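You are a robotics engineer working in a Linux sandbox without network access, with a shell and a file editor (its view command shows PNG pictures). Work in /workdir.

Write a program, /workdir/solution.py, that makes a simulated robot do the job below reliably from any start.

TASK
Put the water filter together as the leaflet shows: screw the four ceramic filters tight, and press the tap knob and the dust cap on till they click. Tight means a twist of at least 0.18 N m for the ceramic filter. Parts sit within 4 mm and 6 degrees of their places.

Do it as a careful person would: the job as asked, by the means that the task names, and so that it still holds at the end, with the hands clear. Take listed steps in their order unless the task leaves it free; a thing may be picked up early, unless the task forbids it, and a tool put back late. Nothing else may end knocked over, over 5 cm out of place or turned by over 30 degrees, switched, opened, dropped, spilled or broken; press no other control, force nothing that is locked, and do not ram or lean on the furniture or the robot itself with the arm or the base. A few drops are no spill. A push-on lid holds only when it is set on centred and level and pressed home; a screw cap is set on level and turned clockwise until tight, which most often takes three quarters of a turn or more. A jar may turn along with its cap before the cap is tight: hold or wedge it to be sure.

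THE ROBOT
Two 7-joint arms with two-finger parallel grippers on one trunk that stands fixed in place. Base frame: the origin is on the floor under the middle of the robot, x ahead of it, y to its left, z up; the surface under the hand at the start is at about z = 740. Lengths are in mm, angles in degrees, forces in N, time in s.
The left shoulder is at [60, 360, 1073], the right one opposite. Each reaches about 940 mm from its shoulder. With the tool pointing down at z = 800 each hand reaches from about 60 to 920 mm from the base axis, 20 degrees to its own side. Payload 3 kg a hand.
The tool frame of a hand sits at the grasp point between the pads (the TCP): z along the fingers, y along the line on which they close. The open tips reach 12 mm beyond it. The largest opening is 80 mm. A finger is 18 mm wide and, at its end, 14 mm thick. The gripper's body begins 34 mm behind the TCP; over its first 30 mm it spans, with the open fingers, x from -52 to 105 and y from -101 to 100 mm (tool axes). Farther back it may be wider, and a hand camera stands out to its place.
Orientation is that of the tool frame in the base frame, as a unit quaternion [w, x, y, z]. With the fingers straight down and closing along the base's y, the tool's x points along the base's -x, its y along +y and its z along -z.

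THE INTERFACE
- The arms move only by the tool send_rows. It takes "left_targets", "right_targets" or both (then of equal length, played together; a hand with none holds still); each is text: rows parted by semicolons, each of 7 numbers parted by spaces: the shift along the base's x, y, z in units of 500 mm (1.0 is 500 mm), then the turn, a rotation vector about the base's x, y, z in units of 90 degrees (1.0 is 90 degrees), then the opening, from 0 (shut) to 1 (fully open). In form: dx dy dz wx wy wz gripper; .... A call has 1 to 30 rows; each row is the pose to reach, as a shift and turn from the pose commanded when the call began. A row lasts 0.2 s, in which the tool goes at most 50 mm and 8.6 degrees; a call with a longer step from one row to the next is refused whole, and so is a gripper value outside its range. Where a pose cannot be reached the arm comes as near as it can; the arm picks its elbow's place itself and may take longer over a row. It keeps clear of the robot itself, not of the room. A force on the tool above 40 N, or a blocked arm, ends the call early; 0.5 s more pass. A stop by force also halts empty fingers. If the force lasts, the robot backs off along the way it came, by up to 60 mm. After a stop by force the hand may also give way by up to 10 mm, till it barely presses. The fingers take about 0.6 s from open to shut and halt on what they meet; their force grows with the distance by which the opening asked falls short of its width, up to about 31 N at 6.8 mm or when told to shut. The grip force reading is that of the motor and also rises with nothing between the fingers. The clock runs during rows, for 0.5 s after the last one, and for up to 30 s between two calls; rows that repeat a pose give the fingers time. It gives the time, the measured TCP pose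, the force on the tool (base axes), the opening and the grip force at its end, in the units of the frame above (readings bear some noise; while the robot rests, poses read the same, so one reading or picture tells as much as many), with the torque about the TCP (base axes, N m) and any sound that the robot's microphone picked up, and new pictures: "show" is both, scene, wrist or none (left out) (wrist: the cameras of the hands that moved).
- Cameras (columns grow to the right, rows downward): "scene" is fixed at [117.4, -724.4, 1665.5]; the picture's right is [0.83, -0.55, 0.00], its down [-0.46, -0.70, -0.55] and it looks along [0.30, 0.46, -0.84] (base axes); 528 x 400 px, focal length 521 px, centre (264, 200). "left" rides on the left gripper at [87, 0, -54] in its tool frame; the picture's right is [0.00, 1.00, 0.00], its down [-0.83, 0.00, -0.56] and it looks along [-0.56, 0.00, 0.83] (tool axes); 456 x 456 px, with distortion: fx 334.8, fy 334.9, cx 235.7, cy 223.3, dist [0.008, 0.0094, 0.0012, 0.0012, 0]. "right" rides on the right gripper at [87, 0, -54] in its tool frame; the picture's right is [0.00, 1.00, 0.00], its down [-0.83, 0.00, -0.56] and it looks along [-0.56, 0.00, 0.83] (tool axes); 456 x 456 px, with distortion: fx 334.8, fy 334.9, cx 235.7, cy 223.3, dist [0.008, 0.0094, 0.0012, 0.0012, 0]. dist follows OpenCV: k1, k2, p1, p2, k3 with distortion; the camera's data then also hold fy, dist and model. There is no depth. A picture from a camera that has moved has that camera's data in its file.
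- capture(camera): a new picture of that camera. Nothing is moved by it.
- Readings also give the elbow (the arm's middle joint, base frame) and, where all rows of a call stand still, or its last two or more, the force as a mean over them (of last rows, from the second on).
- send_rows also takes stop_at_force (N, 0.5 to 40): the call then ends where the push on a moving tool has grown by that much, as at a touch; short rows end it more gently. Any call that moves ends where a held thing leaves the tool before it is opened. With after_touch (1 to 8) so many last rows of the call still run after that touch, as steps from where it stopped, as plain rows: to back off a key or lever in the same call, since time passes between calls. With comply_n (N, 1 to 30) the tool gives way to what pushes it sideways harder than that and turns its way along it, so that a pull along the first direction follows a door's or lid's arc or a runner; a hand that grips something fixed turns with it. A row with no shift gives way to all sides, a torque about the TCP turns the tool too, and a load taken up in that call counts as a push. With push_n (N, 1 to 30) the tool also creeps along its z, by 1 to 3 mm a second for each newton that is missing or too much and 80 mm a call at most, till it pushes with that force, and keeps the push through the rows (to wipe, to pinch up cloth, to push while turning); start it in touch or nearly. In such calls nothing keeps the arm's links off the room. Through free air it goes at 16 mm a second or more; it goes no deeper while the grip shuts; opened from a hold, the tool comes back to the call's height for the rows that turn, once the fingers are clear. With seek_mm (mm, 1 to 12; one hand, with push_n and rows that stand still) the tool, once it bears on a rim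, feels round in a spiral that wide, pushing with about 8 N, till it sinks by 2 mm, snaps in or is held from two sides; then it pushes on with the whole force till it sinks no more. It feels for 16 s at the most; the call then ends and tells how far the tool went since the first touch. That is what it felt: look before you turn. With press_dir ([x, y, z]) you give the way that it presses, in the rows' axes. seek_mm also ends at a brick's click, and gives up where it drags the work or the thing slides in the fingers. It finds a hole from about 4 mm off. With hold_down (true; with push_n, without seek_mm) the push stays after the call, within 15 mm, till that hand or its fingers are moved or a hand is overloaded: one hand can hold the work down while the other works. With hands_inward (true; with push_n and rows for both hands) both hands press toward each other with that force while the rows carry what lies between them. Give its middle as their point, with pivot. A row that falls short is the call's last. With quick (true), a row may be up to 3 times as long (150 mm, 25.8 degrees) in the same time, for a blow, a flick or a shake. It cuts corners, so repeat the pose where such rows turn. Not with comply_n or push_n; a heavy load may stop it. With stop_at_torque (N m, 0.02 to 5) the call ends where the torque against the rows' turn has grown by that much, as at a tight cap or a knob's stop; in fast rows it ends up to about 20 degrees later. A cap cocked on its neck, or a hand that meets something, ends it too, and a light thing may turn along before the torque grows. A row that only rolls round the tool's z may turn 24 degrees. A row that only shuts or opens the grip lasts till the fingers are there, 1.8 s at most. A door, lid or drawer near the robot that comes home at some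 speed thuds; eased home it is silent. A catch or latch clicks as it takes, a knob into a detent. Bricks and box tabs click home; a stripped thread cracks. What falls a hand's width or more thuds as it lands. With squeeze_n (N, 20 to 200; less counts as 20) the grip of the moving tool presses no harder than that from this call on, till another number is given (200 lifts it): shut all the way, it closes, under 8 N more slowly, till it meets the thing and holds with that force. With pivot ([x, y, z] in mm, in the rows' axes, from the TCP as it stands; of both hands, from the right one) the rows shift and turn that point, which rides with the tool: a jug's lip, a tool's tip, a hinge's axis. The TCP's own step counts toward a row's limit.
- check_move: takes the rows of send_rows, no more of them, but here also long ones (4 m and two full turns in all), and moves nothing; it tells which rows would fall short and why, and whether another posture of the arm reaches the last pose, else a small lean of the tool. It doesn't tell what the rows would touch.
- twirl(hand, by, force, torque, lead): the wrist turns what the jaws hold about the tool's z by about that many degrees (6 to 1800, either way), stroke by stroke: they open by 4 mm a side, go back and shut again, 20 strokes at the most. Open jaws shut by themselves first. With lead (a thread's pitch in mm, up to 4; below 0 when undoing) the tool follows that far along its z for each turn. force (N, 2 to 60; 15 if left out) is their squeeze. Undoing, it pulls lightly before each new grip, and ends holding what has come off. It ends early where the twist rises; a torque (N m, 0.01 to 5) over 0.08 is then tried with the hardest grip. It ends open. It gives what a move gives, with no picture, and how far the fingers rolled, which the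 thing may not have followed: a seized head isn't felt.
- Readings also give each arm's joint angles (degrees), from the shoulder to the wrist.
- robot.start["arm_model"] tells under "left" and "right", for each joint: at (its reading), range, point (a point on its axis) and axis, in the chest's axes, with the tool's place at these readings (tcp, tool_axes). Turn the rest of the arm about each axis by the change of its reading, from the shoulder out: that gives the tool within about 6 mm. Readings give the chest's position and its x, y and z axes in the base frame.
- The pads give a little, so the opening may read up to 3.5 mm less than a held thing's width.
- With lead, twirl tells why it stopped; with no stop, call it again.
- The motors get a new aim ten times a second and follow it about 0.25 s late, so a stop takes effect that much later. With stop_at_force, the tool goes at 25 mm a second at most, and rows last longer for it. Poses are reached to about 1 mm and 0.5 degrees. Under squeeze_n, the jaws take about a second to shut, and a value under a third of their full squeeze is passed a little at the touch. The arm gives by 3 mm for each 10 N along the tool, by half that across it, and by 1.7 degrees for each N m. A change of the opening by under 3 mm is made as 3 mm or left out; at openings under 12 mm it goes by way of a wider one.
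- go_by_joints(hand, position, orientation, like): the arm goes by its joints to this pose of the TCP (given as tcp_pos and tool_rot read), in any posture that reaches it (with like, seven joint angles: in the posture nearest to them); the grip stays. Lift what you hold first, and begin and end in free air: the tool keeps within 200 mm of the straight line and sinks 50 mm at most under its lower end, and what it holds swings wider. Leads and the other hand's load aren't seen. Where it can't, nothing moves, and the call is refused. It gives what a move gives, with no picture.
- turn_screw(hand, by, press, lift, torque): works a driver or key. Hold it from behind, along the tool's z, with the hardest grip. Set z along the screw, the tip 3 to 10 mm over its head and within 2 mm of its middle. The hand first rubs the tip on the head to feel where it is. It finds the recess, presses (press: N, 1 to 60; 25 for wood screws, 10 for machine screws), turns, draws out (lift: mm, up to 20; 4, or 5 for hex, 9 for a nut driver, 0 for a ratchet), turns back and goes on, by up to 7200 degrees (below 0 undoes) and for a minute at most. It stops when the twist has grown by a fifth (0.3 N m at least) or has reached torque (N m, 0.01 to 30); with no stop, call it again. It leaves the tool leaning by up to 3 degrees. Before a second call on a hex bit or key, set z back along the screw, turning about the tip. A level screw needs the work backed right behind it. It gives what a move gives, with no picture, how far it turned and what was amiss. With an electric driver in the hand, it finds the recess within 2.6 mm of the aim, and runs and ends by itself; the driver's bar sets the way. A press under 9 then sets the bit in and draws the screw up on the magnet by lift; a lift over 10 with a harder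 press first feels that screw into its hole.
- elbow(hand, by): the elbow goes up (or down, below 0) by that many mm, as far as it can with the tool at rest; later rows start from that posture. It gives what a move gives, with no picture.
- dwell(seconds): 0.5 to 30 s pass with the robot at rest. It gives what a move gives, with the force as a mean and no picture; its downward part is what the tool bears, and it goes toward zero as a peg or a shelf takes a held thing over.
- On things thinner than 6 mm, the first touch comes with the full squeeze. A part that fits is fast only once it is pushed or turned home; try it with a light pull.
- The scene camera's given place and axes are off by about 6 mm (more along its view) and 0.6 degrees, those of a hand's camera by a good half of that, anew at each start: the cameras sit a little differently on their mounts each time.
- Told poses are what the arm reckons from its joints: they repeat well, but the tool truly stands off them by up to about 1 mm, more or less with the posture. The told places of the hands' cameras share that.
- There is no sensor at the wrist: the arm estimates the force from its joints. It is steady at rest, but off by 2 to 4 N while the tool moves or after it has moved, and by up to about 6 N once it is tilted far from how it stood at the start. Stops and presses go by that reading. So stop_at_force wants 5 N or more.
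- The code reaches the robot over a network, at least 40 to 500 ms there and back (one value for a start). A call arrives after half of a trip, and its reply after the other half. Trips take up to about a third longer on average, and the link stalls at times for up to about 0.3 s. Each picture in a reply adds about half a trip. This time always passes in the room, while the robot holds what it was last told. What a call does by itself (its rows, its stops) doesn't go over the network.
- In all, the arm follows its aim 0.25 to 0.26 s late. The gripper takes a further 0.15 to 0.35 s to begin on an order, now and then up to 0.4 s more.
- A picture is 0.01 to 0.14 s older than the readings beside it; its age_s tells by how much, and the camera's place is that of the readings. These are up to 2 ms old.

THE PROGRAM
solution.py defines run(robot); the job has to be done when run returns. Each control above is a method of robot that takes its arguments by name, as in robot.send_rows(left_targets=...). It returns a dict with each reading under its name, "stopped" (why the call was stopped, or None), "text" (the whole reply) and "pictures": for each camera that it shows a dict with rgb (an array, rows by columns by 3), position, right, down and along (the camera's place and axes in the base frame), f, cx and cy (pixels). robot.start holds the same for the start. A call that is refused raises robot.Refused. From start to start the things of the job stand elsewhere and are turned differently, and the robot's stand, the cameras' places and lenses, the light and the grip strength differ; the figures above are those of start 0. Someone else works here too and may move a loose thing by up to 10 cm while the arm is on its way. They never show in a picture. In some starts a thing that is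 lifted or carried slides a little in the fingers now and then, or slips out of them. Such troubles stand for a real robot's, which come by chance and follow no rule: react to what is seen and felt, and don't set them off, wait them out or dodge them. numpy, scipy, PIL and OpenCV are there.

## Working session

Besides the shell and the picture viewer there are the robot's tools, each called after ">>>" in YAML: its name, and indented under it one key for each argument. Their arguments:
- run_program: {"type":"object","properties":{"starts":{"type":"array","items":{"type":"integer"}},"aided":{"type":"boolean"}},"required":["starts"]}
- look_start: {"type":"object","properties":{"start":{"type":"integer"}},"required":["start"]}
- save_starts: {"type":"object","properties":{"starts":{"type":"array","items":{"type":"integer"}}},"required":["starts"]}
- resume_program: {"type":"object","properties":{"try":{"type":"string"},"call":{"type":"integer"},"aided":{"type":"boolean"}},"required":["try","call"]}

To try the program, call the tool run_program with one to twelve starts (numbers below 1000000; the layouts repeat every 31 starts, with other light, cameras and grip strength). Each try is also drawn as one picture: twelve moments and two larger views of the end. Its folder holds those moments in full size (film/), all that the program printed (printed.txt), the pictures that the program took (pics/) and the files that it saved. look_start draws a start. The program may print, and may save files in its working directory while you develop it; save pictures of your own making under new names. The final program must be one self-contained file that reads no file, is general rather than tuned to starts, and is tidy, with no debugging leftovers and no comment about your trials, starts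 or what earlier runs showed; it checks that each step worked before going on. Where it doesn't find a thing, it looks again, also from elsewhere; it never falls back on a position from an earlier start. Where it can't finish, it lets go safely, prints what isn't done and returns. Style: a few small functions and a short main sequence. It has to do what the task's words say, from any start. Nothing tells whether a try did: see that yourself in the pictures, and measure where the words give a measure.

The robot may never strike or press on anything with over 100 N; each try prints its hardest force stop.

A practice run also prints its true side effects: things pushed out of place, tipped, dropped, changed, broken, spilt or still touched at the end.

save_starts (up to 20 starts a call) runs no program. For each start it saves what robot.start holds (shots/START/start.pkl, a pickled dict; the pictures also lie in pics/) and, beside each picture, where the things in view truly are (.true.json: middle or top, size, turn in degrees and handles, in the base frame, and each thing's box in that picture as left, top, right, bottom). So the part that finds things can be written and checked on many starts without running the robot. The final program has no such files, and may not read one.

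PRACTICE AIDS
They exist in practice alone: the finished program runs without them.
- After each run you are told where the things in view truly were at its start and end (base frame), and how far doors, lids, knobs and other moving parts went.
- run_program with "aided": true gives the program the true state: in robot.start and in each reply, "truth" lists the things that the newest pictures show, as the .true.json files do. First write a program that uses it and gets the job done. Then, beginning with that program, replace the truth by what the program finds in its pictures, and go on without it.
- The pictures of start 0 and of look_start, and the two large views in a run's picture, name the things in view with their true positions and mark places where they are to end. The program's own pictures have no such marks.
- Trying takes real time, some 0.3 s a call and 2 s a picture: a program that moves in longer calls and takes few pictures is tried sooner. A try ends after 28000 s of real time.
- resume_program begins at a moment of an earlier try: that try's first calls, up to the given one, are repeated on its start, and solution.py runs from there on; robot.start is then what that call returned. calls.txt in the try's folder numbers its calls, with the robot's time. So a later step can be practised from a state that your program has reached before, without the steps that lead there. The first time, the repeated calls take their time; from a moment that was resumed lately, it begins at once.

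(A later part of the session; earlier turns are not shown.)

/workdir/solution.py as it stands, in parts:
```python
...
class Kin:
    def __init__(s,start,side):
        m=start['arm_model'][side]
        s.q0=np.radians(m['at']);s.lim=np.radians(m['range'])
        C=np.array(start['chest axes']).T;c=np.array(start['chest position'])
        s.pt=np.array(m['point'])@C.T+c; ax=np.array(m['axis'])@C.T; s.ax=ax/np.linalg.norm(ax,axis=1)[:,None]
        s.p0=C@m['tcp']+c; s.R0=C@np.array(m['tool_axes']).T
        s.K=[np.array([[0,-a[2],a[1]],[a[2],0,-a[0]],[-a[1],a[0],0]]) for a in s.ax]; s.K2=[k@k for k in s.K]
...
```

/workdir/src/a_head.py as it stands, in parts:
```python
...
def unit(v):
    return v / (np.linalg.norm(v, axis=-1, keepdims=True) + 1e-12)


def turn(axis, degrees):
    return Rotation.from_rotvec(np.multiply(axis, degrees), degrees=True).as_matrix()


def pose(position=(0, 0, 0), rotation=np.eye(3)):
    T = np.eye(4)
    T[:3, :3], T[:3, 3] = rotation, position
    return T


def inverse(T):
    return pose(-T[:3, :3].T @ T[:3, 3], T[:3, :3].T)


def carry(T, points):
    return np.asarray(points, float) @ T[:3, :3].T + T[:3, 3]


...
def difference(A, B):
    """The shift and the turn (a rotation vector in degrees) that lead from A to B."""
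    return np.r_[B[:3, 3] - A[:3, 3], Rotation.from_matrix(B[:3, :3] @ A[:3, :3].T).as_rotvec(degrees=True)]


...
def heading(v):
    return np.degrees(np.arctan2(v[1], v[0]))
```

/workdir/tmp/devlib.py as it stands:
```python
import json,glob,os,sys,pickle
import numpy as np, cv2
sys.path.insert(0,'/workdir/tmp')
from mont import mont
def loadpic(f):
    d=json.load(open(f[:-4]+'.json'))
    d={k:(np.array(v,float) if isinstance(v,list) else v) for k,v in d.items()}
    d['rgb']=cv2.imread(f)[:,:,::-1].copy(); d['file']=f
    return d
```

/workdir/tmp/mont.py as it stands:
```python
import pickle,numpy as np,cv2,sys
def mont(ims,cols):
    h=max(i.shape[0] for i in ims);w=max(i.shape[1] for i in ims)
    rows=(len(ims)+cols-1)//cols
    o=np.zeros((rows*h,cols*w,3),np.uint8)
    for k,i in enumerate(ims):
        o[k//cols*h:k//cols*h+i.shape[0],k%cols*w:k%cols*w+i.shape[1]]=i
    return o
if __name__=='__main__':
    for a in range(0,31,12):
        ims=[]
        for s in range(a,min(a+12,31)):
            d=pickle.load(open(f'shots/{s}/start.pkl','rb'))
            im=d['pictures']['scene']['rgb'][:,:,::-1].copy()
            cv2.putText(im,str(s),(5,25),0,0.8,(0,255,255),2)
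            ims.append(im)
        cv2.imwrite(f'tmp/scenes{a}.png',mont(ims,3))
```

View /workdir/tmp/a.png

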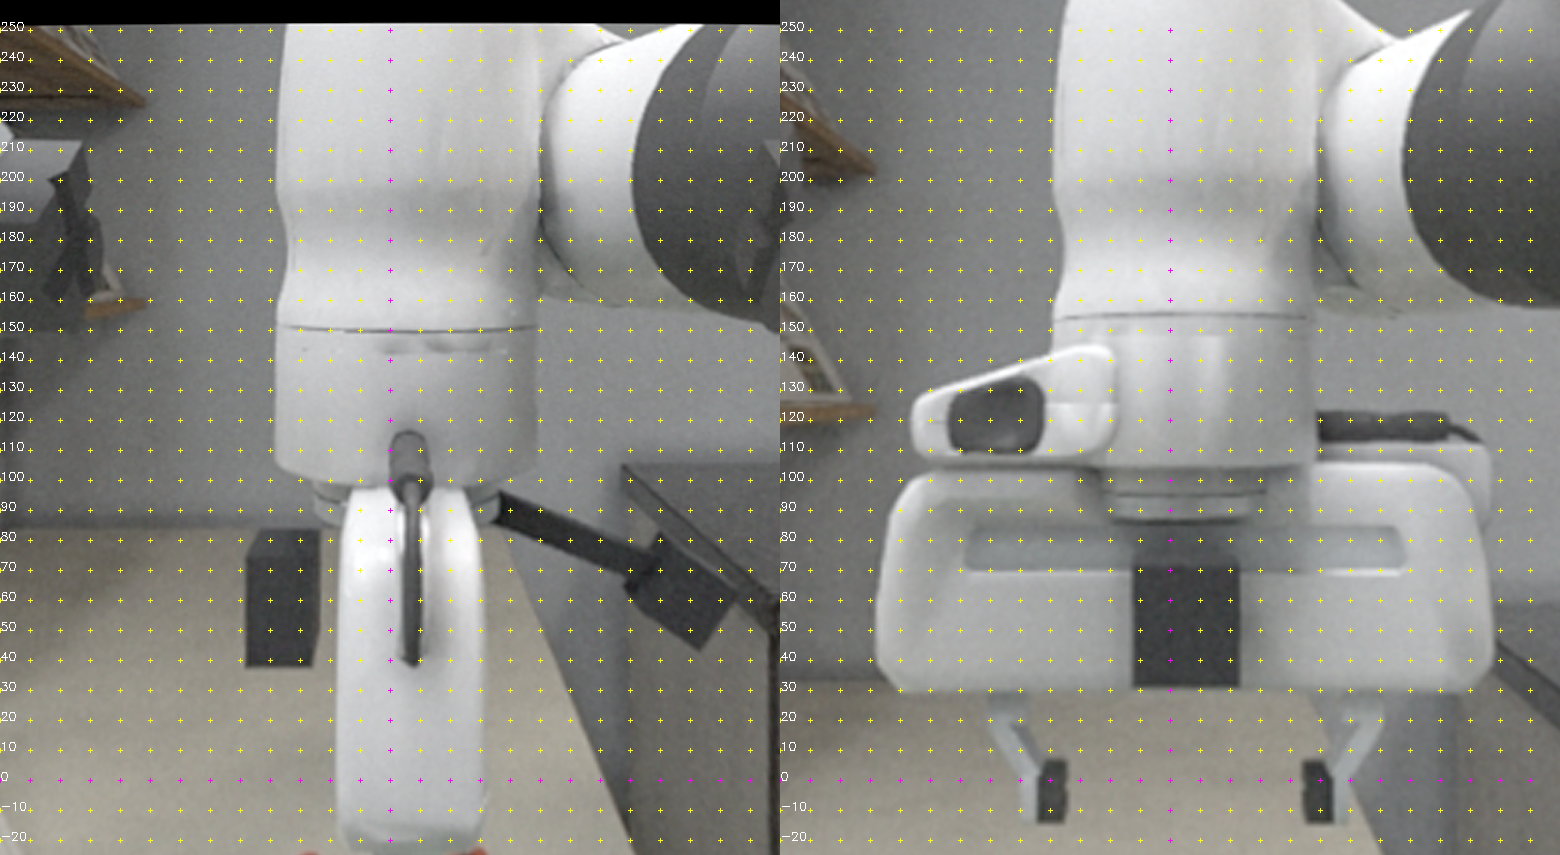

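```bash
cd /workdir; cat > src/b_parts.py <<'E'

# ---------------------------------------------------------------- the parts

class Shape:
    """Solids of revolution with parallel axes. A solid is (x, y, profile); a profile runs
    anticlockwise through corners (radius, height, colour of the face that follows)."""

    def __init__(self, *solids, clear=False):
        self.clear, self.fields, self.colours = clear, [], []
        faces, rings = [], []
        for x, y, profile in solids:
            corners = np.array([corner[:2] for corner in profile], float)
            normals = unit(np.roll(corners, -1, 0) - corners)[:, ::-1] * [1, -1]
            for i, (r, h, colour) in enumerate(profile):
                r1, h1 = corners[(i + 1) % len(corners)]
                if r or r1:
                    faces.append([x, y, r, h, r1, h1, *normals[i]])
                    self.colours.append(colour)
                if r:
                    rings.append([x, y, r, h, *unit(normals[i] + normals[i - 1])])
            inside = np.zeros((400, 220), np.uint8)
            cv2.fillPoly(inside, [np.round(corners + [0, 120]).astype(np.int32)], 1)
            field = ndimage.distance_transform_edt(1 - inside) - ndimage.distance_transform_edt(inside) + inside
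            self.fields.append((x, y, field))
        self.faces, self.rings = np.array(faces), np.array(rings)
        self.radius, self.height = self.rings[:, 2].max(), self.rings[:, 3].max()
        self.skin = self.on_faces(max(5, self.radius / 6))[0]

    @staticmethod
    def around(rows, angles):
        """Points and normals for rows of (x, y, radius, height, normal's radial and axial part)."""
        x, y, r, h, radial, axial = rows.T
        c, s = np.cos(angles), np.sin(angles)
        return np.c_[x + r * c, y + r * s, h], np.c_[radial * c, radial * s, axial]

    @staticmethod
    def spread(counts):
        """For so many samples on each item: the item's index and the sample's place in 0..1."""
        index = np.repeat(np.arange(len(counts)), counts)
        return index, (np.arange(len(index)) - (np.cumsum(counts) - counts)[index] + 0.5) / counts[index]

    def along_faces(self, step):
        f = self.faces
        index, part = self.spread(np.maximum(np.linalg.norm(f[:, 4:6] - f[:, 2:4], axis=1) // step, 1).astype(int))
        f = f[index]
        return np.c_[f[:, :2], f[:, 2:4] + part[:, None] * (f[:, 4:6] - f[:, 2:4]), f[:, 6:]], index

    def on_faces(self, step):
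        """Points all over the surface, with their normals and the faces that they lie on."""
        rows, face = self.along_faces(step)
        index, part = self.spread(np.maximum(6.3 * rows[:, 2] // step, 3).astype(int))
        return *self.around(rows[index], 2 * np.pi * part), face[index]

    def outline(self, eye, step):
        """Points, tangents and normals of the rims, and of the silhouette as seen from eye."""
        index, part = self.spread(np.maximum(6.3 * self.rings[:, 2] // step, 8).astype(int))
        rims, rim_normals = self.around(self.rings[index], 2 * np.pi * part)
        rim_tangents = np.c_[-np.sin(2 * np.pi * part), np.cos(2 * np.pi * part), 0 * part]
        rows = self.along_faces(step)[0]
        rows = rows[rows[:, 4] > 0.05]
        away = eye[:2] - rows[:, :2]
        cosine = (rows[:, 2] - rows[:, 5] * (eye[2] - rows[:, 3]) / rows[:, 4]) / (np.linalg.norm(away, axis=1) + 1e-6)
        rows, away, cosine = (a[np.abs(cosine) < 1] for a in (rows, away, cosine))
        angles = (np.arctan2(away[:, 1], away[:, 0]) + np.outer([-1, 1], np.arccos(cosine))).ravel()
        sides, side_normals = self.around(np.tile(rows, (2, 1)), angles)
        side_tangents = np.cross(side_normals, np.c_[-np.sin(angles), np.cos(angles), 0 * angles])
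        return np.r_[rims, sides], np.r_[rim_tangents, side_tangents], np.r_[rim_normals, side_normals]

    def hides(self, points, eye):
        """Whether the shape lies between each point and the eye."""
        hidden = np.zeros(len(points), bool)
        rays = eye - points
        middle = [0, 0, self.height / 2] - points
        near = np.linalg.norm(np.cross(unit(rays), middle), axis=1) < 1.2 * np.hypot(self.radius, self.height / 2)
        if self.clear or not near.any():
            return hidden
        x, y, r0, h0, r1, h1 = self.faces[:, :6].T
        ox, oy, oh = points[near, :1] - x, points[near, 1:2] - y, points[near, 2:] - h0
        dx, dy, dh = rays[near, :1], rays[near, 1:2], rays[near, 2:] + 1e-9
        flat = h0 == h1
        rise, spread = np.where(flat, 1, h1 - h0), np.where(flat, r1 - r0, 1)
        r, dr = r0 + oh * (r1 - r0) / rise, dh * (r1 - r0) / rise
        a, b, c = dx * dx + dy * dy - dr * dr + 1e-9, ox * dx + oy * dy - r * dr, ox * ox + oy * oy - r * r
        root = b * b - a * c
        t = np.where(flat, -oh / dh, (np.array([-1, 1])[:, None, None] * np.sqrt(np.abs(root)) - b) / a)
        part = np.where(flat, (np.hypot(ox + t * dx, oy + t * dy) - r0) / spread, (oh + t * dh) / rise)
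        hidden[near] = ((flat | (root > 0)) & (part >= 0) & (part <= 1) & (t > 0) & (t < 1)).any((0, 2))
        return hidden

    def distance(self, points):
        found = np.inf
        for x, y, field in self.fields:
            row = np.clip(points[..., 2] + 120.5, 0, 399).astype(int)
            column = np.minimum(np.hypot(points[..., 0] - x, points[..., 1] - y) + 0.5, 219).astype(int)
            found = np.minimum(found, field[row, column])
        return found


def solid(colour, *corners, at=(0, 0)):
    """A solid of one colour; a corner that names a colour changes it from there on."""
    profile = []
    for r, h, *name in corners:
        colour = name[0] if name else colour
        profile.append((r, h, colour))
    return *at, profile


def cartridge(colour, nub):
    return Shape(solid(colour, (0, 0), (19.9, 0), (19.9, 55), (15, 59), (9, 59, nub), (9, 79), (8, 80), (0, 80)))


STUDS = [(30, 30), (-30, 30), (-30, -30), (30, -30)]
TAP, SOCKETS = (98, 0), {"black": (0, -32), "beige": (0, 32)}
SOCKET = (21.3, 50), (26.3, 50), (26.3, 70), (22.3, 70)
SHAPES = {
    "tank": Shape(solid("blue", (0, 0), (75, 0), (75, 44, None), (75, 140), (71.7, 140), (71.7, 50), (0, 50)),
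                  solid("pale", (0, 56), (13, 56), (13, 84), (9.5, 84), (8, 60), (0, 60), at=TAP),
                  solid("black", *SOCKET, at=SOCKETS["black"]), solid("brown", *SOCKET, at=SOCKETS["beige"])),
    "knob": Shape(solid("pale", (0, 0), (6.3, 0), (7.2, 3), (7.2, 20, "red"), (12.8, 20), (12.8, 32), (11, 34), (0, 34))),
    "black": cartridge("black", "black"),
    "beige": cartridge("brown", "brown"),
    "plate": Shape(solid("blue", (0, 0), (71, 0), (71, 7), (79.2, 7), (79.2, 22.6), (76, 22.6), (76, 11), (6.9, 11),
                         (6.9, 41), (0, 41)),
                   *[solid("pale", (0, 11), (5, 11), (5, 31), (4, 32), (0, 32), at=stud) for stud in STUDS]),
    "washer": Shape(solid("red", (6.7, 0), (14.9, 0), (14.9, 8), (6.7, 8))),
    "filter": Shape(solid("pale", (0, 16), (5.5, 16), (7.3, 0), (19, 0), (19, 15), (18.4, 56), (14, 62), (12.8, 62),
                          (12.8, 78.5), (11.3, 80), (0, 80))),
    "clear": Shape(solid("tint", (71.8, 0), (74.9, 0), (74.9, 98), (71.8, 98)), clear=True),
    "lid": Shape(solid("blue", (23.2, 0), (71, 0), (71, 7), (78, 7), (78, 11), (27, 11), (27, 27), (23.2, 27))),
    "cup": Shape(solid("pale", (0, 0), (20.3, 0), (21, 14), (27, 14), (27, 27), (19.3, 27), (17.4, 4), (0, 4))),
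    "plug": Shape(solid("yellow", (0, 0), (16.5, 0), (16.5, 33), (14.5, 35), (0, 35))),
    "cap": Shape(solid("black", (0, 14), (18, 14), (18, 0), (27, 0), (27, 17), (24, 20), (0, 20))),
}
E
cat > src/d_arm.py <<'E'

# ---------------------------------------------------------------- the arms

def spheres(radius, xs, ys, zs):
    return [(x, y, z, radius) for x in xs for y in ys for z in zs]


DOWN = np.diag([-1.0, 1.0, -1.0])
FINGER = np.array(spheres(3, (-6, 0, 6), (3, 7, 11), (9, 3, -3, -8)) + [(0, 12, -15, 9), (0, 17, -23, 9), (0, 17, -30, 10)])
PALM = np.array(spheres(10, (-9, 9), np.linspace(-91, 91, 15), (-44,)) + spheres(22, (0,), np.linspace(-80, 80, 9), (-62, -85))
                + spheres(11, (-41,), (-7, 7), (-51, -62, -73)) + spheres(46, (0,), (0,), (-145, -185, -225))
                + [(90, 0, -61, 23), (65, 0, -73, 10), (45, 0, -83, 10), (0, -65, -122, 28), (0, 80, -112, 20)])


def hand_spheres(opening):
    finger = FINGER + [0, opening / 2, 0, 0]
    return np.r_[finger, finger * [1, -1, 1, 1], PALM]


def placed(poses, balls):
    """The spheres (x, y, z, radius), carried by each of the poses."""
    centres = balls[:, :3] @ poses[:, :3, :3].transpose(0, 2, 1) + poses[:, None, :3, 3]
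    return np.dstack([centres, np.broadcast_to(balls[:, 3], centres.shape[:2])])


class Linkage:
    """Kinematics of one arm, for many postures (joint angles in degrees) at once."""
    REST, EASY = np.array([10, 5, 0, 115, 0, 60, -45]), np.array([90, 70, 60, 70, 90, 80, 200])

    def __init__(self, start, side):
        model, chest = start["arm_model"][side], pose(start["chest position"], np.transpose(start["chest axes"]))
        self.zero, (self.low, self.high) = np.array(model["at"]), np.transpose(model["range"])
        self.points, self.axes = carry(chest, model["point"]), unit(model["axis"] @ chest[:3, :3].T)
        self.tool = chest @ pose(model["tcp"], Rotation.from_matrix(np.transpose(model["tool_axes"])).as_matrix())

    def forward(self, q):
        T, points, axes = np.tile(np.eye(4), (len(q), 1, 1)), [], []
        for point, axis, change in zip(self.points, self.axes, (q - self.zero).T):
            points.append(T[:, :3, :3] @ point + T[:, :3, 3])
            axes.append(T[:, :3, :3] @ axis)
            T[:, :3, :3] = T[:, :3, :3] @ turn(np.outer(change, axis), 1)
            T[:, :3, 3] = points[-1] - T[:, :3, :3] @ point
        return T @ self.tool, np.stack(points, 1), np.stack(axes, 1)

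    def overrun(self, q):
        """How far, in tens of degrees, each joint is into the last stretch before a limit."""
        return (np.maximum(q - self.high + 25, 0) + np.minimum(q - self.low - 25, 0)) / 10

    def strain(self, q):
        straight = np.maximum(60 - q[:, 3], 0) / 15
        return (((q - self.REST) / self.EASY) ** 2 + self.overrun(q) ** 2).sum(1) + straight ** 2

    def solve(self, goals, q, relax=0, steps=14):
        """Postures near q that reach the goals, and whether they do. The first steps also relax the posture."""
        for step in range(relax + steps):
            T, points, axes = self.forward(q)
            spin = Rotation.from_matrix(goals[:, :3, :3] @ T[:, :3, :3].transpose(0, 2, 1)).as_rotvec()
            error = np.c_[(goals[:, :3, 3] - T[:, :3, 3]) / 300, spin][:, :, None]
            J = np.dstack([np.cross(axes, T[:, None, :3, 3] - points) / 300, axes]).transpose(0, 2, 1)
            pull = -0.04 * (step < relax) * (100 * (q - self.REST) / self.EASY ** 2 + 2 * self.overrun(q))[:, :, None]
            share = J.transpose(0, 2, 1) / (1 + self.overrun(q) ** 4)[:, :, None]
            change = (pull + share @ np.linalg.solve(J @ share + 5e-4 * np.eye(6), error - J @ pull))[:, :, 0]
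            change *= np.minimum(1, 0.5 / (np.abs(change).max(1, keepdims=True) + 1e-9))
            q = np.clip(q + np.degrees(change), self.low + 6, self.high - 6)
        return q, np.linalg.norm(error[:, :, 0], axis=1) < 3e-3

    def postures(self, goals):
        """For each goal, several postures that reach it, and their strain (infinite where none does)."""
        seeds = np.array([[15, 15, j3, 115, j5, 50, j7] for j3, j5 in ((0, 0), (20, -80), (-20, 80)) for j7 in (-130, 40)])
        q, reached = self.solve(np.repeat(goals, len(seeds), 0), np.tile(seeds, (len(goals), 1)), relax=24, steps=8)
        return q.reshape(len(goals), -1, 7), np.where(reached, self.strain(q), np.inf).reshape(len(goals), -1)

    def spheres(self, q):
        """Spheres that cover the forearm and the wrist."""
        _, points, axes = self.forward(q)
        elbow, wrist, across = points[:, 3], points[:, 4], axes[:, 5]
        centres = [elbow + (wrist - elbow) * part for part in (0, 0.25, 0.5, 0.75)]
        centres += [wrist + across * 70, wrist - across * 25, wrist + across * 60 + (elbow - wrist) * 0.25]
        return np.dstack([np.stack(centres, 1), np.tile([80, 75, 65, 55, 58, 58, 55], (len(q), 1))])
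E
cat > tmp/survey.py <<'E'
def rows(robot,side,A,B,g,**kw):
    d=difference(A,B);n=int(max(np.linalg.norm(d[:3])/45,np.linalg.norm(d[3:])/8))+1
    t=';'.join(' '.join('%.5f'%v for v in np.r_[d[:3]*min(i+1,n)/n/500,d[3:]*min(i+1,n)/n/90,g/80]) for i in range(n+1))
    return robot.send_rows(**{side+'_targets':t},**kw)
def tcp(o,side): return pose(o[side+'_tcp_pos'],Rotation.from_quat(o[side+'_tool_rot'],scalar_first=True).as_matrix())
def eye(c,e,az):
    R=turn(Z,az)@turn(Y,e-56)@DOWN
    return pose(np.array(c,float)-R@[87,0,-54],R)
def run(robot):
    import pickle,time
    out=[];o=robot.start
    L={s:Linkage(robot.start,s) for s in('left','right')}
    truth={}
    def note(o):
        for t in o.get('truth',[]): truth[(t['name'],tuple(t['centre']))]=t
    note(o)
    def go(side,T):
        q,s=L[side].postures(T[None]);q=q[0,s[0].argmin()]
        if not np.isfinite(s.min()): print('unreachable',side,T[:3,3]);return None
        t0=time.time()
        try: o=robot.go_by_joints(hand=side,position=T[:3,3].tolist(),orientation=Rotation.from_matrix(T[:3,:3]).as_quat(scalar_first=True).tolist(),like=q.tolist())
        except robot.Refused as e: print('REFUSED',e,q.round());return None
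        print(side,o['time_s'],round(time.time()-t0,1),s.min().round(1),(np.array(o[side+'_joint angles'])-q).round(1),difference(T,tcp(o,side)).round(1),o['stopped'])
        return o
    def shot(side,T,tag):
        o=go(side,T)
        if o is None: return
        t0=time.time();o=robot.capture(camera=side);note(o);print('  cap',round(time.time()-t0,1),o.get('time_s'))
        out.append(dict(side=side,tag=tag,pic=o['pictures'][side],tcp=tcp(o,side) if side+'_tcp_pos' in o else None))
    park=lambda s:pose([330,480*s,1200],turn(Z,20*s)@DOWN)
    tank=[t for t in truth.values() if 'steel' in t['name']][0]
    c=np.array(tank['centre'])-17.5*turn(Z,tank['yaw']-90)@X
    go('left',park(1))
    for side,s in(('right',-1),('left',1)):
        for x,y,e in((430,490,88),(560,470,75),(560,240,75),(430,270,88),(430,60,88),(560,20,75)):
            shot(side,eye([x,y*s,1160],e,0),'survey')
        for az in(-75,0,75):
            az=az-s*35;d=turn(Z,az)@turn(Y,66)@X
            shot(side,eye(c+[0,0,30]-250*d,66,az),'tank')
        go(side,park(s))
    pickle.dump(dict(shots=out,truth=list(truth.values())),open('survey.pkl','wb'))
E
cat src/a_head.py src/b_parts.py src/d_arm.py tmp/survey.py > solution.py
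```

```text
(no output)
```

>>> run_program:
  starts: [30]
  aided: true

```text
start 30: the program ran to its end; ended at 48 s after 39 calls; force stops 0; side effects: none; picture: runs/006_start30/film.png
truly, at the start (base frame, mm): steel filter tank middle [692.0, 36.0, 819.0], turned 132.0 degrees; black cartridge middle [708.0, -158.0, 789.0], turned -118.0 degrees; beige cartridge middle [480.0, -269.0, 789.0], turned 81.0 degrees; blue filter plate middle [715.0, 250.0, 769.0], turned -89.0 degrees; red rubber washer middle [571.0, -282.0, 753.0], turned 32.0 degrees; red rubber washer middle [519.0, 4.0, 753.0], turned -31.0 degrees; red rubber washer middle [768.0, -198.0, 753.0], turned 71.0 degrees; red rubber washer middle [777.0, -528.0, 744.0], turned 131.0 degrees; clear upper tank middle [760.0, 452.0, 798.0], turned 49.0 degrees; blue filter lid middle [538.0, 349.0, 762.0], turned -89.0 degrees; white filler cup middle [574.0, 210.0, 762.0], turned 165.0 degrees; yellow felt plug middle [456.0, 159.0, 766.0], turned 111.0 degrees; red tap knob middle [799.0, -136.0, 762.0], turned -14.0 degrees; ceramic filter middle [503.0, -179.0, 767.0], turned -150.0 degrees; ceramic filter middle [637.0, -341.0, 768.0], turned -67.0 degrees; ceramic filter middle [747.0, -456.0, 759.0], turned 102.0 degrees
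truly, at the end (base frame, mm): steel filter tank middle [692.0, 36.0, 819.0], turned 132.0 degrees; black cartridge middle [708.0, -158.0, 789.0], turned -118.0 degrees; beige cartridge middle [480.0, -269.0, 789.0], turned 81.0 degrees; blue filter plate middle [715.0, 250.0, 769.0], turned -89.0 degrees; red rubber washer middle [571.0, -282.0, 753.0], turned 32.0 degrees; red rubber washer middle [519.0, 4.0, 753.0], turned -31.0 degrees; red rubber washer middle [768.0, -198.0, 753.0], turned 71.0 degrees; red rubber washer middle [777.0, -528.0, 744.0], turned 131.0 degrees; clear upper tank middle [760.0, 452.0, 798.0], turned 49.0 degrees; blue filter lid middle [538.0, 349.0, 762.0], turned -89.0 degrees; white filler cup middle [574.0, 210.0, 762.0], turned 165.0 degrees; yellow felt plug middle [456.0, 159.0, 766.0], turned 111.0 degrees; red tap knob middle [799.0, -136.0, 762.0], turned -14.0 degrees; ceramic filter middle [503.0, -179.0, 767.0], turned -150.0 degrees; ceramic filter middle [637.0, -341.0, 768.0], turned -67.0 degrees; ceramic filter middle [747.0, -456.0, 759.0], turned 102.0 degrees
left 2.0 0.7 1.0 [ 0.1  0.1 -0.1 -0.1 -0.1  0.2  0. ] [ 0.1  0.   0.2 -0.   0.1  0. ] None
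right 4.4 0.7 0.3 [ 0.4  0.1 -0.2 -0.  -0.  -0.1  0.3] [ 0.5  0.4 -0.4 -0.1  0.  -0.1] None
  cap 0.5 None
right 6.8 0.6 0.3 [-0.2 -0.1  0.1  0.1 -0.1  0.1  0.2] [-1.1 -0.4  0.4 -0.   0.1 -0.2] None
  cap 0.5 None
right 8.3 0.5 0.3 [-1.2 -0.   1.6  0.1 -0.6  0.1  0.4] [-0.9  0.6 -0.4 -0.2  0.1  0. ] None
  cap 0.4 None
right 10.8 0.6 0.3 [-1.3  0.2  1.3 -0.2 -0.   0.  -0. ] [1.1 0.1 0.2 0.  0.  0. ] None
  cap 0.4 None
right 12.2 0.4 0.4 [ 0.3  0.3 -0.2 -0.3 -0.3  0.2  0. ] [ 0.3  0.5 -0.7 -0.3  0.   0.2] None
  cap 0.5 None
right 14.9 0.6 1.0 [-0.2  0.2  0.2 -0.2  0.1  0.  -0.1] [ 0.5  0.2 -0.   0.2  0.1  0.1] None
  cap 0.4 None
right 16.8 0.5 1.0 [ 1.   0.1 -1.3 -0.1  0.9  0.2 -0.2] [-0.1 -0.2 -0.4 -0.1  0.2 -0.2] None
  cap 0.4 None
right 19.5 0.7 0.8 [-0.9 -0.2  1.5  0.4 -0.9 -0.3  0.4] [-0.7 -0.4  0.1 -0.  -0.1  0.2] None
  cap 0.4 None
right 22.1 0.8 0.7 [ 0.4 -0.2 -0.6  0.3  0.4 -0.3 -0.4] [ 0.  -0.7  0.2  0.  -0.1  0.2] None
  cap 0.5 None
right 25.5 0.9 1.0 [ 0.3 -0.  -0.4 -0.  -0.1  0.1 -0.1] [-0.1 -0.5  0.   0.2 -0.   0.2] None
left 27.7 0.6 0.3 [-3.4 -0.   3.4  0.1  0.1 -0.1  0.1] [ 0.2 -0.6 -0.1 -0.1  0.   0.1] None
  cap 0.4 None
left 29.4 0.4 0.3 [-0.1  0.2  0.1 -0.4 -0.2  0.3  0.1] [0.5 0.3 0.4 0.1 0.2 0.1] None
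  cap 0.4 None
left 30.9 0.4 0.3 [-1.3  0.1  1.6 -0.1 -0.5  0.1  0.5] [ 0.  -1.2  0.4  0.2 -0.1 -0. ] None
  cap 0.4 None
left 32.5 0.4 0.3 [-1.2 -0.1  1.3  0.1  0.1 -0.3 -0. ] [ 0.2 -0.2 -0.3  0.  -0.2  0. ] None
  cap 0.4 None
left 34.0 0.3 0.4 [-3.8  0.2  4.4 -0.1 -1.1 -0.   0.6] [-0.5 -0.9  0.2  0.3 -0.2 -0.5] None
  cap 0.4 None
left 35.9 0.5 1.0 [ 0.2 -0.1 -0.3  0.   0.3  0.  -0. ] [-0.2 -0.1  0.2 -0.1  0.1  0. ] None
  cap 0.5 None
left 39.4 1.0 0.4 [-1.2 -0.1  1.5  0.3 -1.  -0.2  0.6] [-0.3  0.1 -0.2  0.  -0.2 -0.1] None
  cap 0.5 None
left 42.1 0.7 0.6 [-0.2 -0.2  0.2  0.2  0.  -0.3  0. ] [ 0.1  0.4 -0.1 -0.2 -0.1  0.1] None
  cap 0.4 None
left 44.7 0.7 0.7 [ 0.8 -0.1 -1.   0.2  0.5 -0.1 -0.3] [-0.7  0.   0.  -0.1 -0.   0. ] None
  cap 0.4 None
left 47.9 0.9 1.0 [-0.  -0.1 -0.1  0.1  0.  -0.1  0.1] [-0.4  0.1  0.2 -0.1 -0.2  0.1] None
```

```bash
cd /workdir; ls runs/006_start30; python3 - <<'E'
import sys;sys.path.insert(0,'tmp')
from devlib import *
exec(open('src/a_head.py').read())
S=pickle.load(open('runs/006_start30/survey.pkl','rb'))
cv2.imwrite('tmp/a.png',mont([cv2.resize(s['pic']['rgb'][::-1,::-1,::-1],None,fx=.6,fy=.6,interpolation=cv2.INTER_AREA) for s in S['shots']],6))
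for s in range(0,31,3):
    d=pickle.load(open(f'shots/{s}/start.pkl','rb'))
    for side in('left','right'):
        p=d['pictures'][side];T=pose(d[side+'_tcp_pos'],Rotation.from_quat(d[side+'_tool_rot'],scalar_first=True).as_matrix())
        M=inverse(T)@pose(p['position'],np.c_[p['right'],p['down'],p['along']])
        print(s,side,M[:3,3].round(1),M[:3,2].round(3),p['f'],p['cx'],p['cy'],p['rgb'].shape,T[:3,3],heading(-T[:3,0]).round(),d['chest position'],d['arm_model'][side]['point'][0])
E
```

```text
calls.txt
film
film.png
pics
printed.txt
solution.py
survey.pkl
0 left [ 86.3  -0.6 -53.7] [-0.561  0.001  0.828] 334.8 235.7 223.3 (456, 456, 3) [ 517.9  142.5 1026.4] 0.0 [-0.1, 0.1, 1073.0] [60.0, 360.0, 0.0]
0 right [ 86.7   0.6 -52.2] [-0.562  0.001  0.827] 334.8 235.7 223.3 (456, 456, 3) [ 511.2 -312.3 1038.3] -0.0 [-0.1, 0.1, 1073.0] [60.0, -360.0, 0.0]
3 left [ 86.6  -1.  -53.5] [-0.562  0.002  0.827] 334.8 235.7 223.3 (456, 456, 3) [ 616.6  199.  1037.6] -0.0 [-0.1, -0.0, 1073.0] [60.0, 360.0, 0.0]
3 right [ 86.8   0.8 -52.3] [-0.562  0.001  0.827] 334.8 235.7 223.3 (456, 456, 3) [ 462.4 -237.2 1045.8] -0.0 [-0.1, -0.0, 1073.0] [60.0, -360.0, 0.0]
6 left [ 87.4  -0.4 -53.9] [-0.562 -0.001  0.827] 334.8 235.7 223.3 (456, 456, 3) [ 622.9  213.2 1025.9] 0.0 [-0.0, 0.0, 1073.0] [60.0, 360.0, 0.0]
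6 right [ 86.    0.5 -52.2] [-0.562 -0.001  0.827] 334.8 235.7 223.3 (456, 456, 3) [ 561.5 -331.3 1029.4] -0.0 [-0.0, 0.0, 1073.0] [60.0, -360.0, 0.0]
9 left [ 86.6   0.5 -53.4] [-0.563  0.     0.827] 334.8 235.7 223.3 (456, 456, 3) [ 534.7  150.  1096. ] -0.0 [-0.0, -0.1, 1073.0] [60.0, 360.0, 0.0]
9 right [ 86.5  -0.6 -52.3] [-0.563  0.001  0.826] 334.8 235.7 223.3 (456, 456, 3) [ 465.4 -233.  1023.4] -0.0 [-0.0, -0.1, 1073.0] [60.0, -360.0, 0.0]
12 left [ 87.1   0.1 -53.8] [-0.563 -0.002  0.827] 334.8 235.7 223.3 (456, 456, 3) [ 406.9   48.6 1083.3] 0.0 [0.0, 0.1, 1073.0] [60.0, 360.0, 0.0]
12 right [ 86.   -0.1 -52.4] [-0.563 -0.001  0.826] 334.8 235.7 223.3 (456, 456, 3) [ 463.8 -336.5 1045.6] -0.0 [0.0, 0.1, 1073.0] [60.0, -360.0, 0.0]
15 left [ 85.8  -0.5 -53.4] [-0.563 -0.     0.827] 334.8 235.7 223.3 (456, 456, 3) [ 547.6  202.6 1050.5] -0.0 [-0.1, 0.0, 1073.1] [60.0, 360.0, 0.0]
15 right [ 87.3   0.2 -52. ] [-0.562 -0.     0.827] 334.8 235.7 223.3 (456, 456, 3) [ 615.7 -310.8 1110.9] -0.0 [-0.1, 0.0, 1073.1] [60.0, -360.0, 0.0]
18 left [ 87.1  -0.1 -53.6] [-0.563  0.001  0.826] 334.8 235.7 223.3 (456, 456, 3) [ 640.9  175.2 1077.6] -0.0 [-0.1, -0.0, 1073.1] [60.0, 360.0, 0.0]
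18 right [ 85.9  -0.  -52.6] [-0.564  0.001  0.826] 334.8 235.7 223.3 (456, 456, 3) [ 532.5 -253.6 1052.7] 0.0 [-0.1, -0.0, 1073.1] [60.0, -360.0, 0.0]
21 left [ 87.5   0.9 -53.5] [-0.564  0.     0.826] 334.8 235.7 223.3 (456, 456, 3) [ 645.1   41.8 1043.9] 0.0 [-0.1, -0.0, 1072.9] [60.0, 360.0, 0.0]
21 right [ 86.4  -0.3 -52.5] [-0.563 -0.001  0.826] 334.8 235.7 223.3 (456, 456, 3) [ 401.4 -342.8 1090.8] -0.0 [-0.1, -0.0, 1072.9] [60.0, -360.0, 0.0]
24 left [ 86.6  -0.6 -53.6] [-0.563  0.     0.827] 334.8 235.7 223.3 (456, 456, 3) [ 613.7  281.3 1111.2] 0.0 [0.0, -0.2, 1072.9] [60.0, 360.0, 0.0]
24 right [ 86.9   0.3 -52.4] [-0.564  0.001  0.826] 334.8 235.7 223.3 (456, 456, 3) [ 594.9 -267.3 1024.3] 0.0 [0.0, -0.2, 1072.9] [60.0, -360.0, 0.0]
27 left [ 85.8  -0.3 -53.6] [-0.562 -0.     0.827] 334.8 235.7 223.3 (456, 456, 3) [ 519.3  165.6 1037.9] -0.0 [0.1, 0.0, 1073.1] [60.0, 360.0, 0.0]
27 right [ 87.2   0.2 -52.1] [-0.563  0.     0.827] 334.8 235.7 223.3 (456, 456, 3) [ 552.5 -261.1 1066. ] -0.0 [0.1, 0.0, 1073.1] [60.0, -360.0, 0.0]
30 left [ 85.8   0.3 -53.6] [-0.562 -0.     0.827] 334.8 235.7 223.3 (456, 456, 3) [ 531.4  216.2 1099.6] -0.0 [0.1, 0.1, 1073.0] [60.0, 360.0, 0.0]
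30 right [ 86.8  -0.3 -52.3] [-0.562 -0.001  0.827] 334.8 235.7 223.3 (456, 456, 3) [ 620.9 -298.9 1045.1] -0.0 [0.1, 0.1, 1073.0] [60.0, -360.0, 0.0]
```

View /workdir/tmp/a.png

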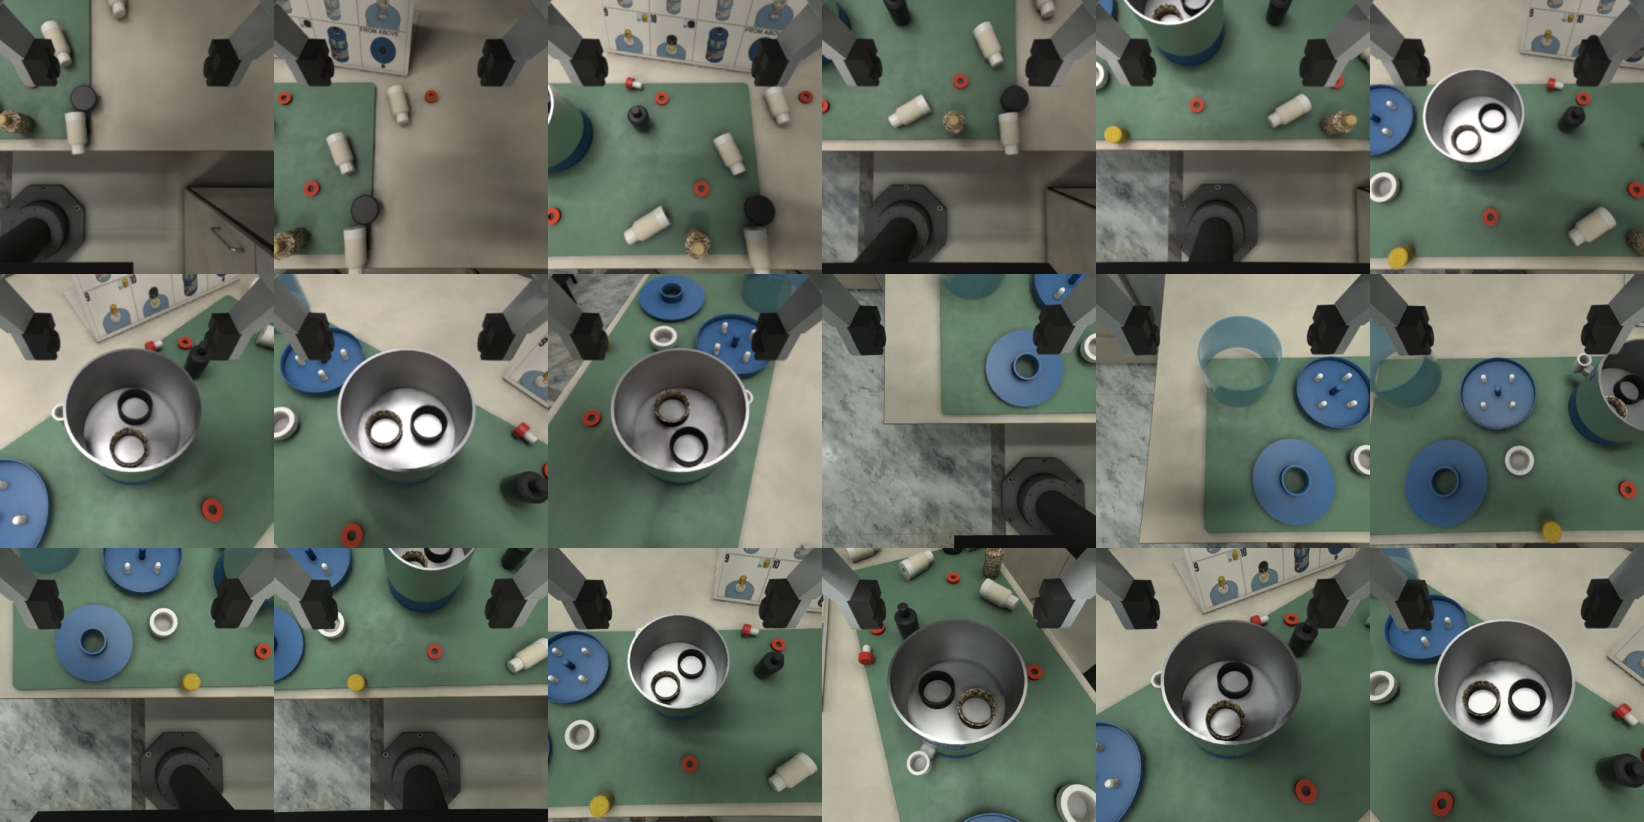

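```bash
cd /workdir; python3 - <<'E'
import sys,re;sys.path.insert(0,'tmp')
from devlib import *
exec(open('src/a_head.py').read())
t=open('runs/004_start0/printed.txt').read()
P=[eval(x) for x in re.findall(r'right_tcp_pos: (.*)',t)];Q=[eval(x) for x in re.findall(r'right_tool_rot: (.*)',t)]
fs=sorted(glob.glob('runs/004_start0/pics/*right.png'))[1:]
for f,p,q in zip(fs,P,Q):
    c=loadpic(f);T=pose(p,Rotation.from_quat(q,scalar_first=True).as_matrix())
    M=inverse(T)@pose(c['position'],np.c_[c['right'],c['down'],c['along']]);print(M[:3,3].round(1),M[:3,2].round(4),c['age_s'])
S=pickle.load(open('runs/006_start30/survey.pkl','rb'));print(len(S['truth']),[t['name'] for t in S['truth']])
E
python3 - <<'E'
s=open('/workdir/tmp/survey.py').read()
s=s.replace("        print(side,o['time_s']","        if o['stopped']: print(side,o['time_s']").replace(";print('  cap',round(time.time()-t0,1),o.get('time_s'))","")
s=s.replace("        t0=time.time();o=robot.capture(camera=side);note(o)","        c=robot.capture(camera=side);note(c)").replace("pic=o['pictures'][side]","pic=c['pictures'][side]")
s=s.replace("((430,490,88),(560,470,75),(560,240,75),(430,270,88),(430,60,88),(560,20,75))","((430,490,85),(600,470,78),(600,240,78),(430,270,85),(430,60,85),(580,20,78))")
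open('/workdir/tmp/survey.py','w').write(s)
E
cat src/a_head.py src/b_parts.py src/d_arm.py tmp/survey.py > solution.py
```

```text
[ 87.2   1.  -52.5] [-0.5619  0.001   0.8273] 0.04
[ 87.4   0.5 -52.3] [-5.621e-01  8.000e-04  8.270e-01] 0.044
[ 87.1   0.4 -52.4] [-0.5614  0.0024  0.8275] 0.043
[ 86.9   0.7 -52.3] [-0.5623  0.0009  0.8269] 0.052
[ 87.3   0.3 -52.4] [-0.5623  0.0014  0.8269] 0.021
[ 87.4   0.7 -52.5] [-5.615e-01  7.000e-04  8.275e-01] 0.02
[ 87.5   0.5 -52.3] [-5.621e-01  8.000e-04  8.271e-01] 0.025
[ 87.1   0.7 -52.2] [-5.624e-01  6.000e-04  8.268e-01] 0.037
[ 87.5   0.9 -52.4] [-5.622e-01  6.000e-04  8.270e-01] 0.046
17 ['steel filter tank', 'black cartridge', 'beige cartridge', 'blue filter plate', 'red rubber washer', 'red rubber washer', 'red rubber washer', 'red rubber washer', 'clear upper tank', 'blue filter lid', 'white filler cup', 'yellow felt plug', 'red tap knob', 'ceramic filter', 'ceramic filter', 'ceramic filter', 'ceramic filter']
```

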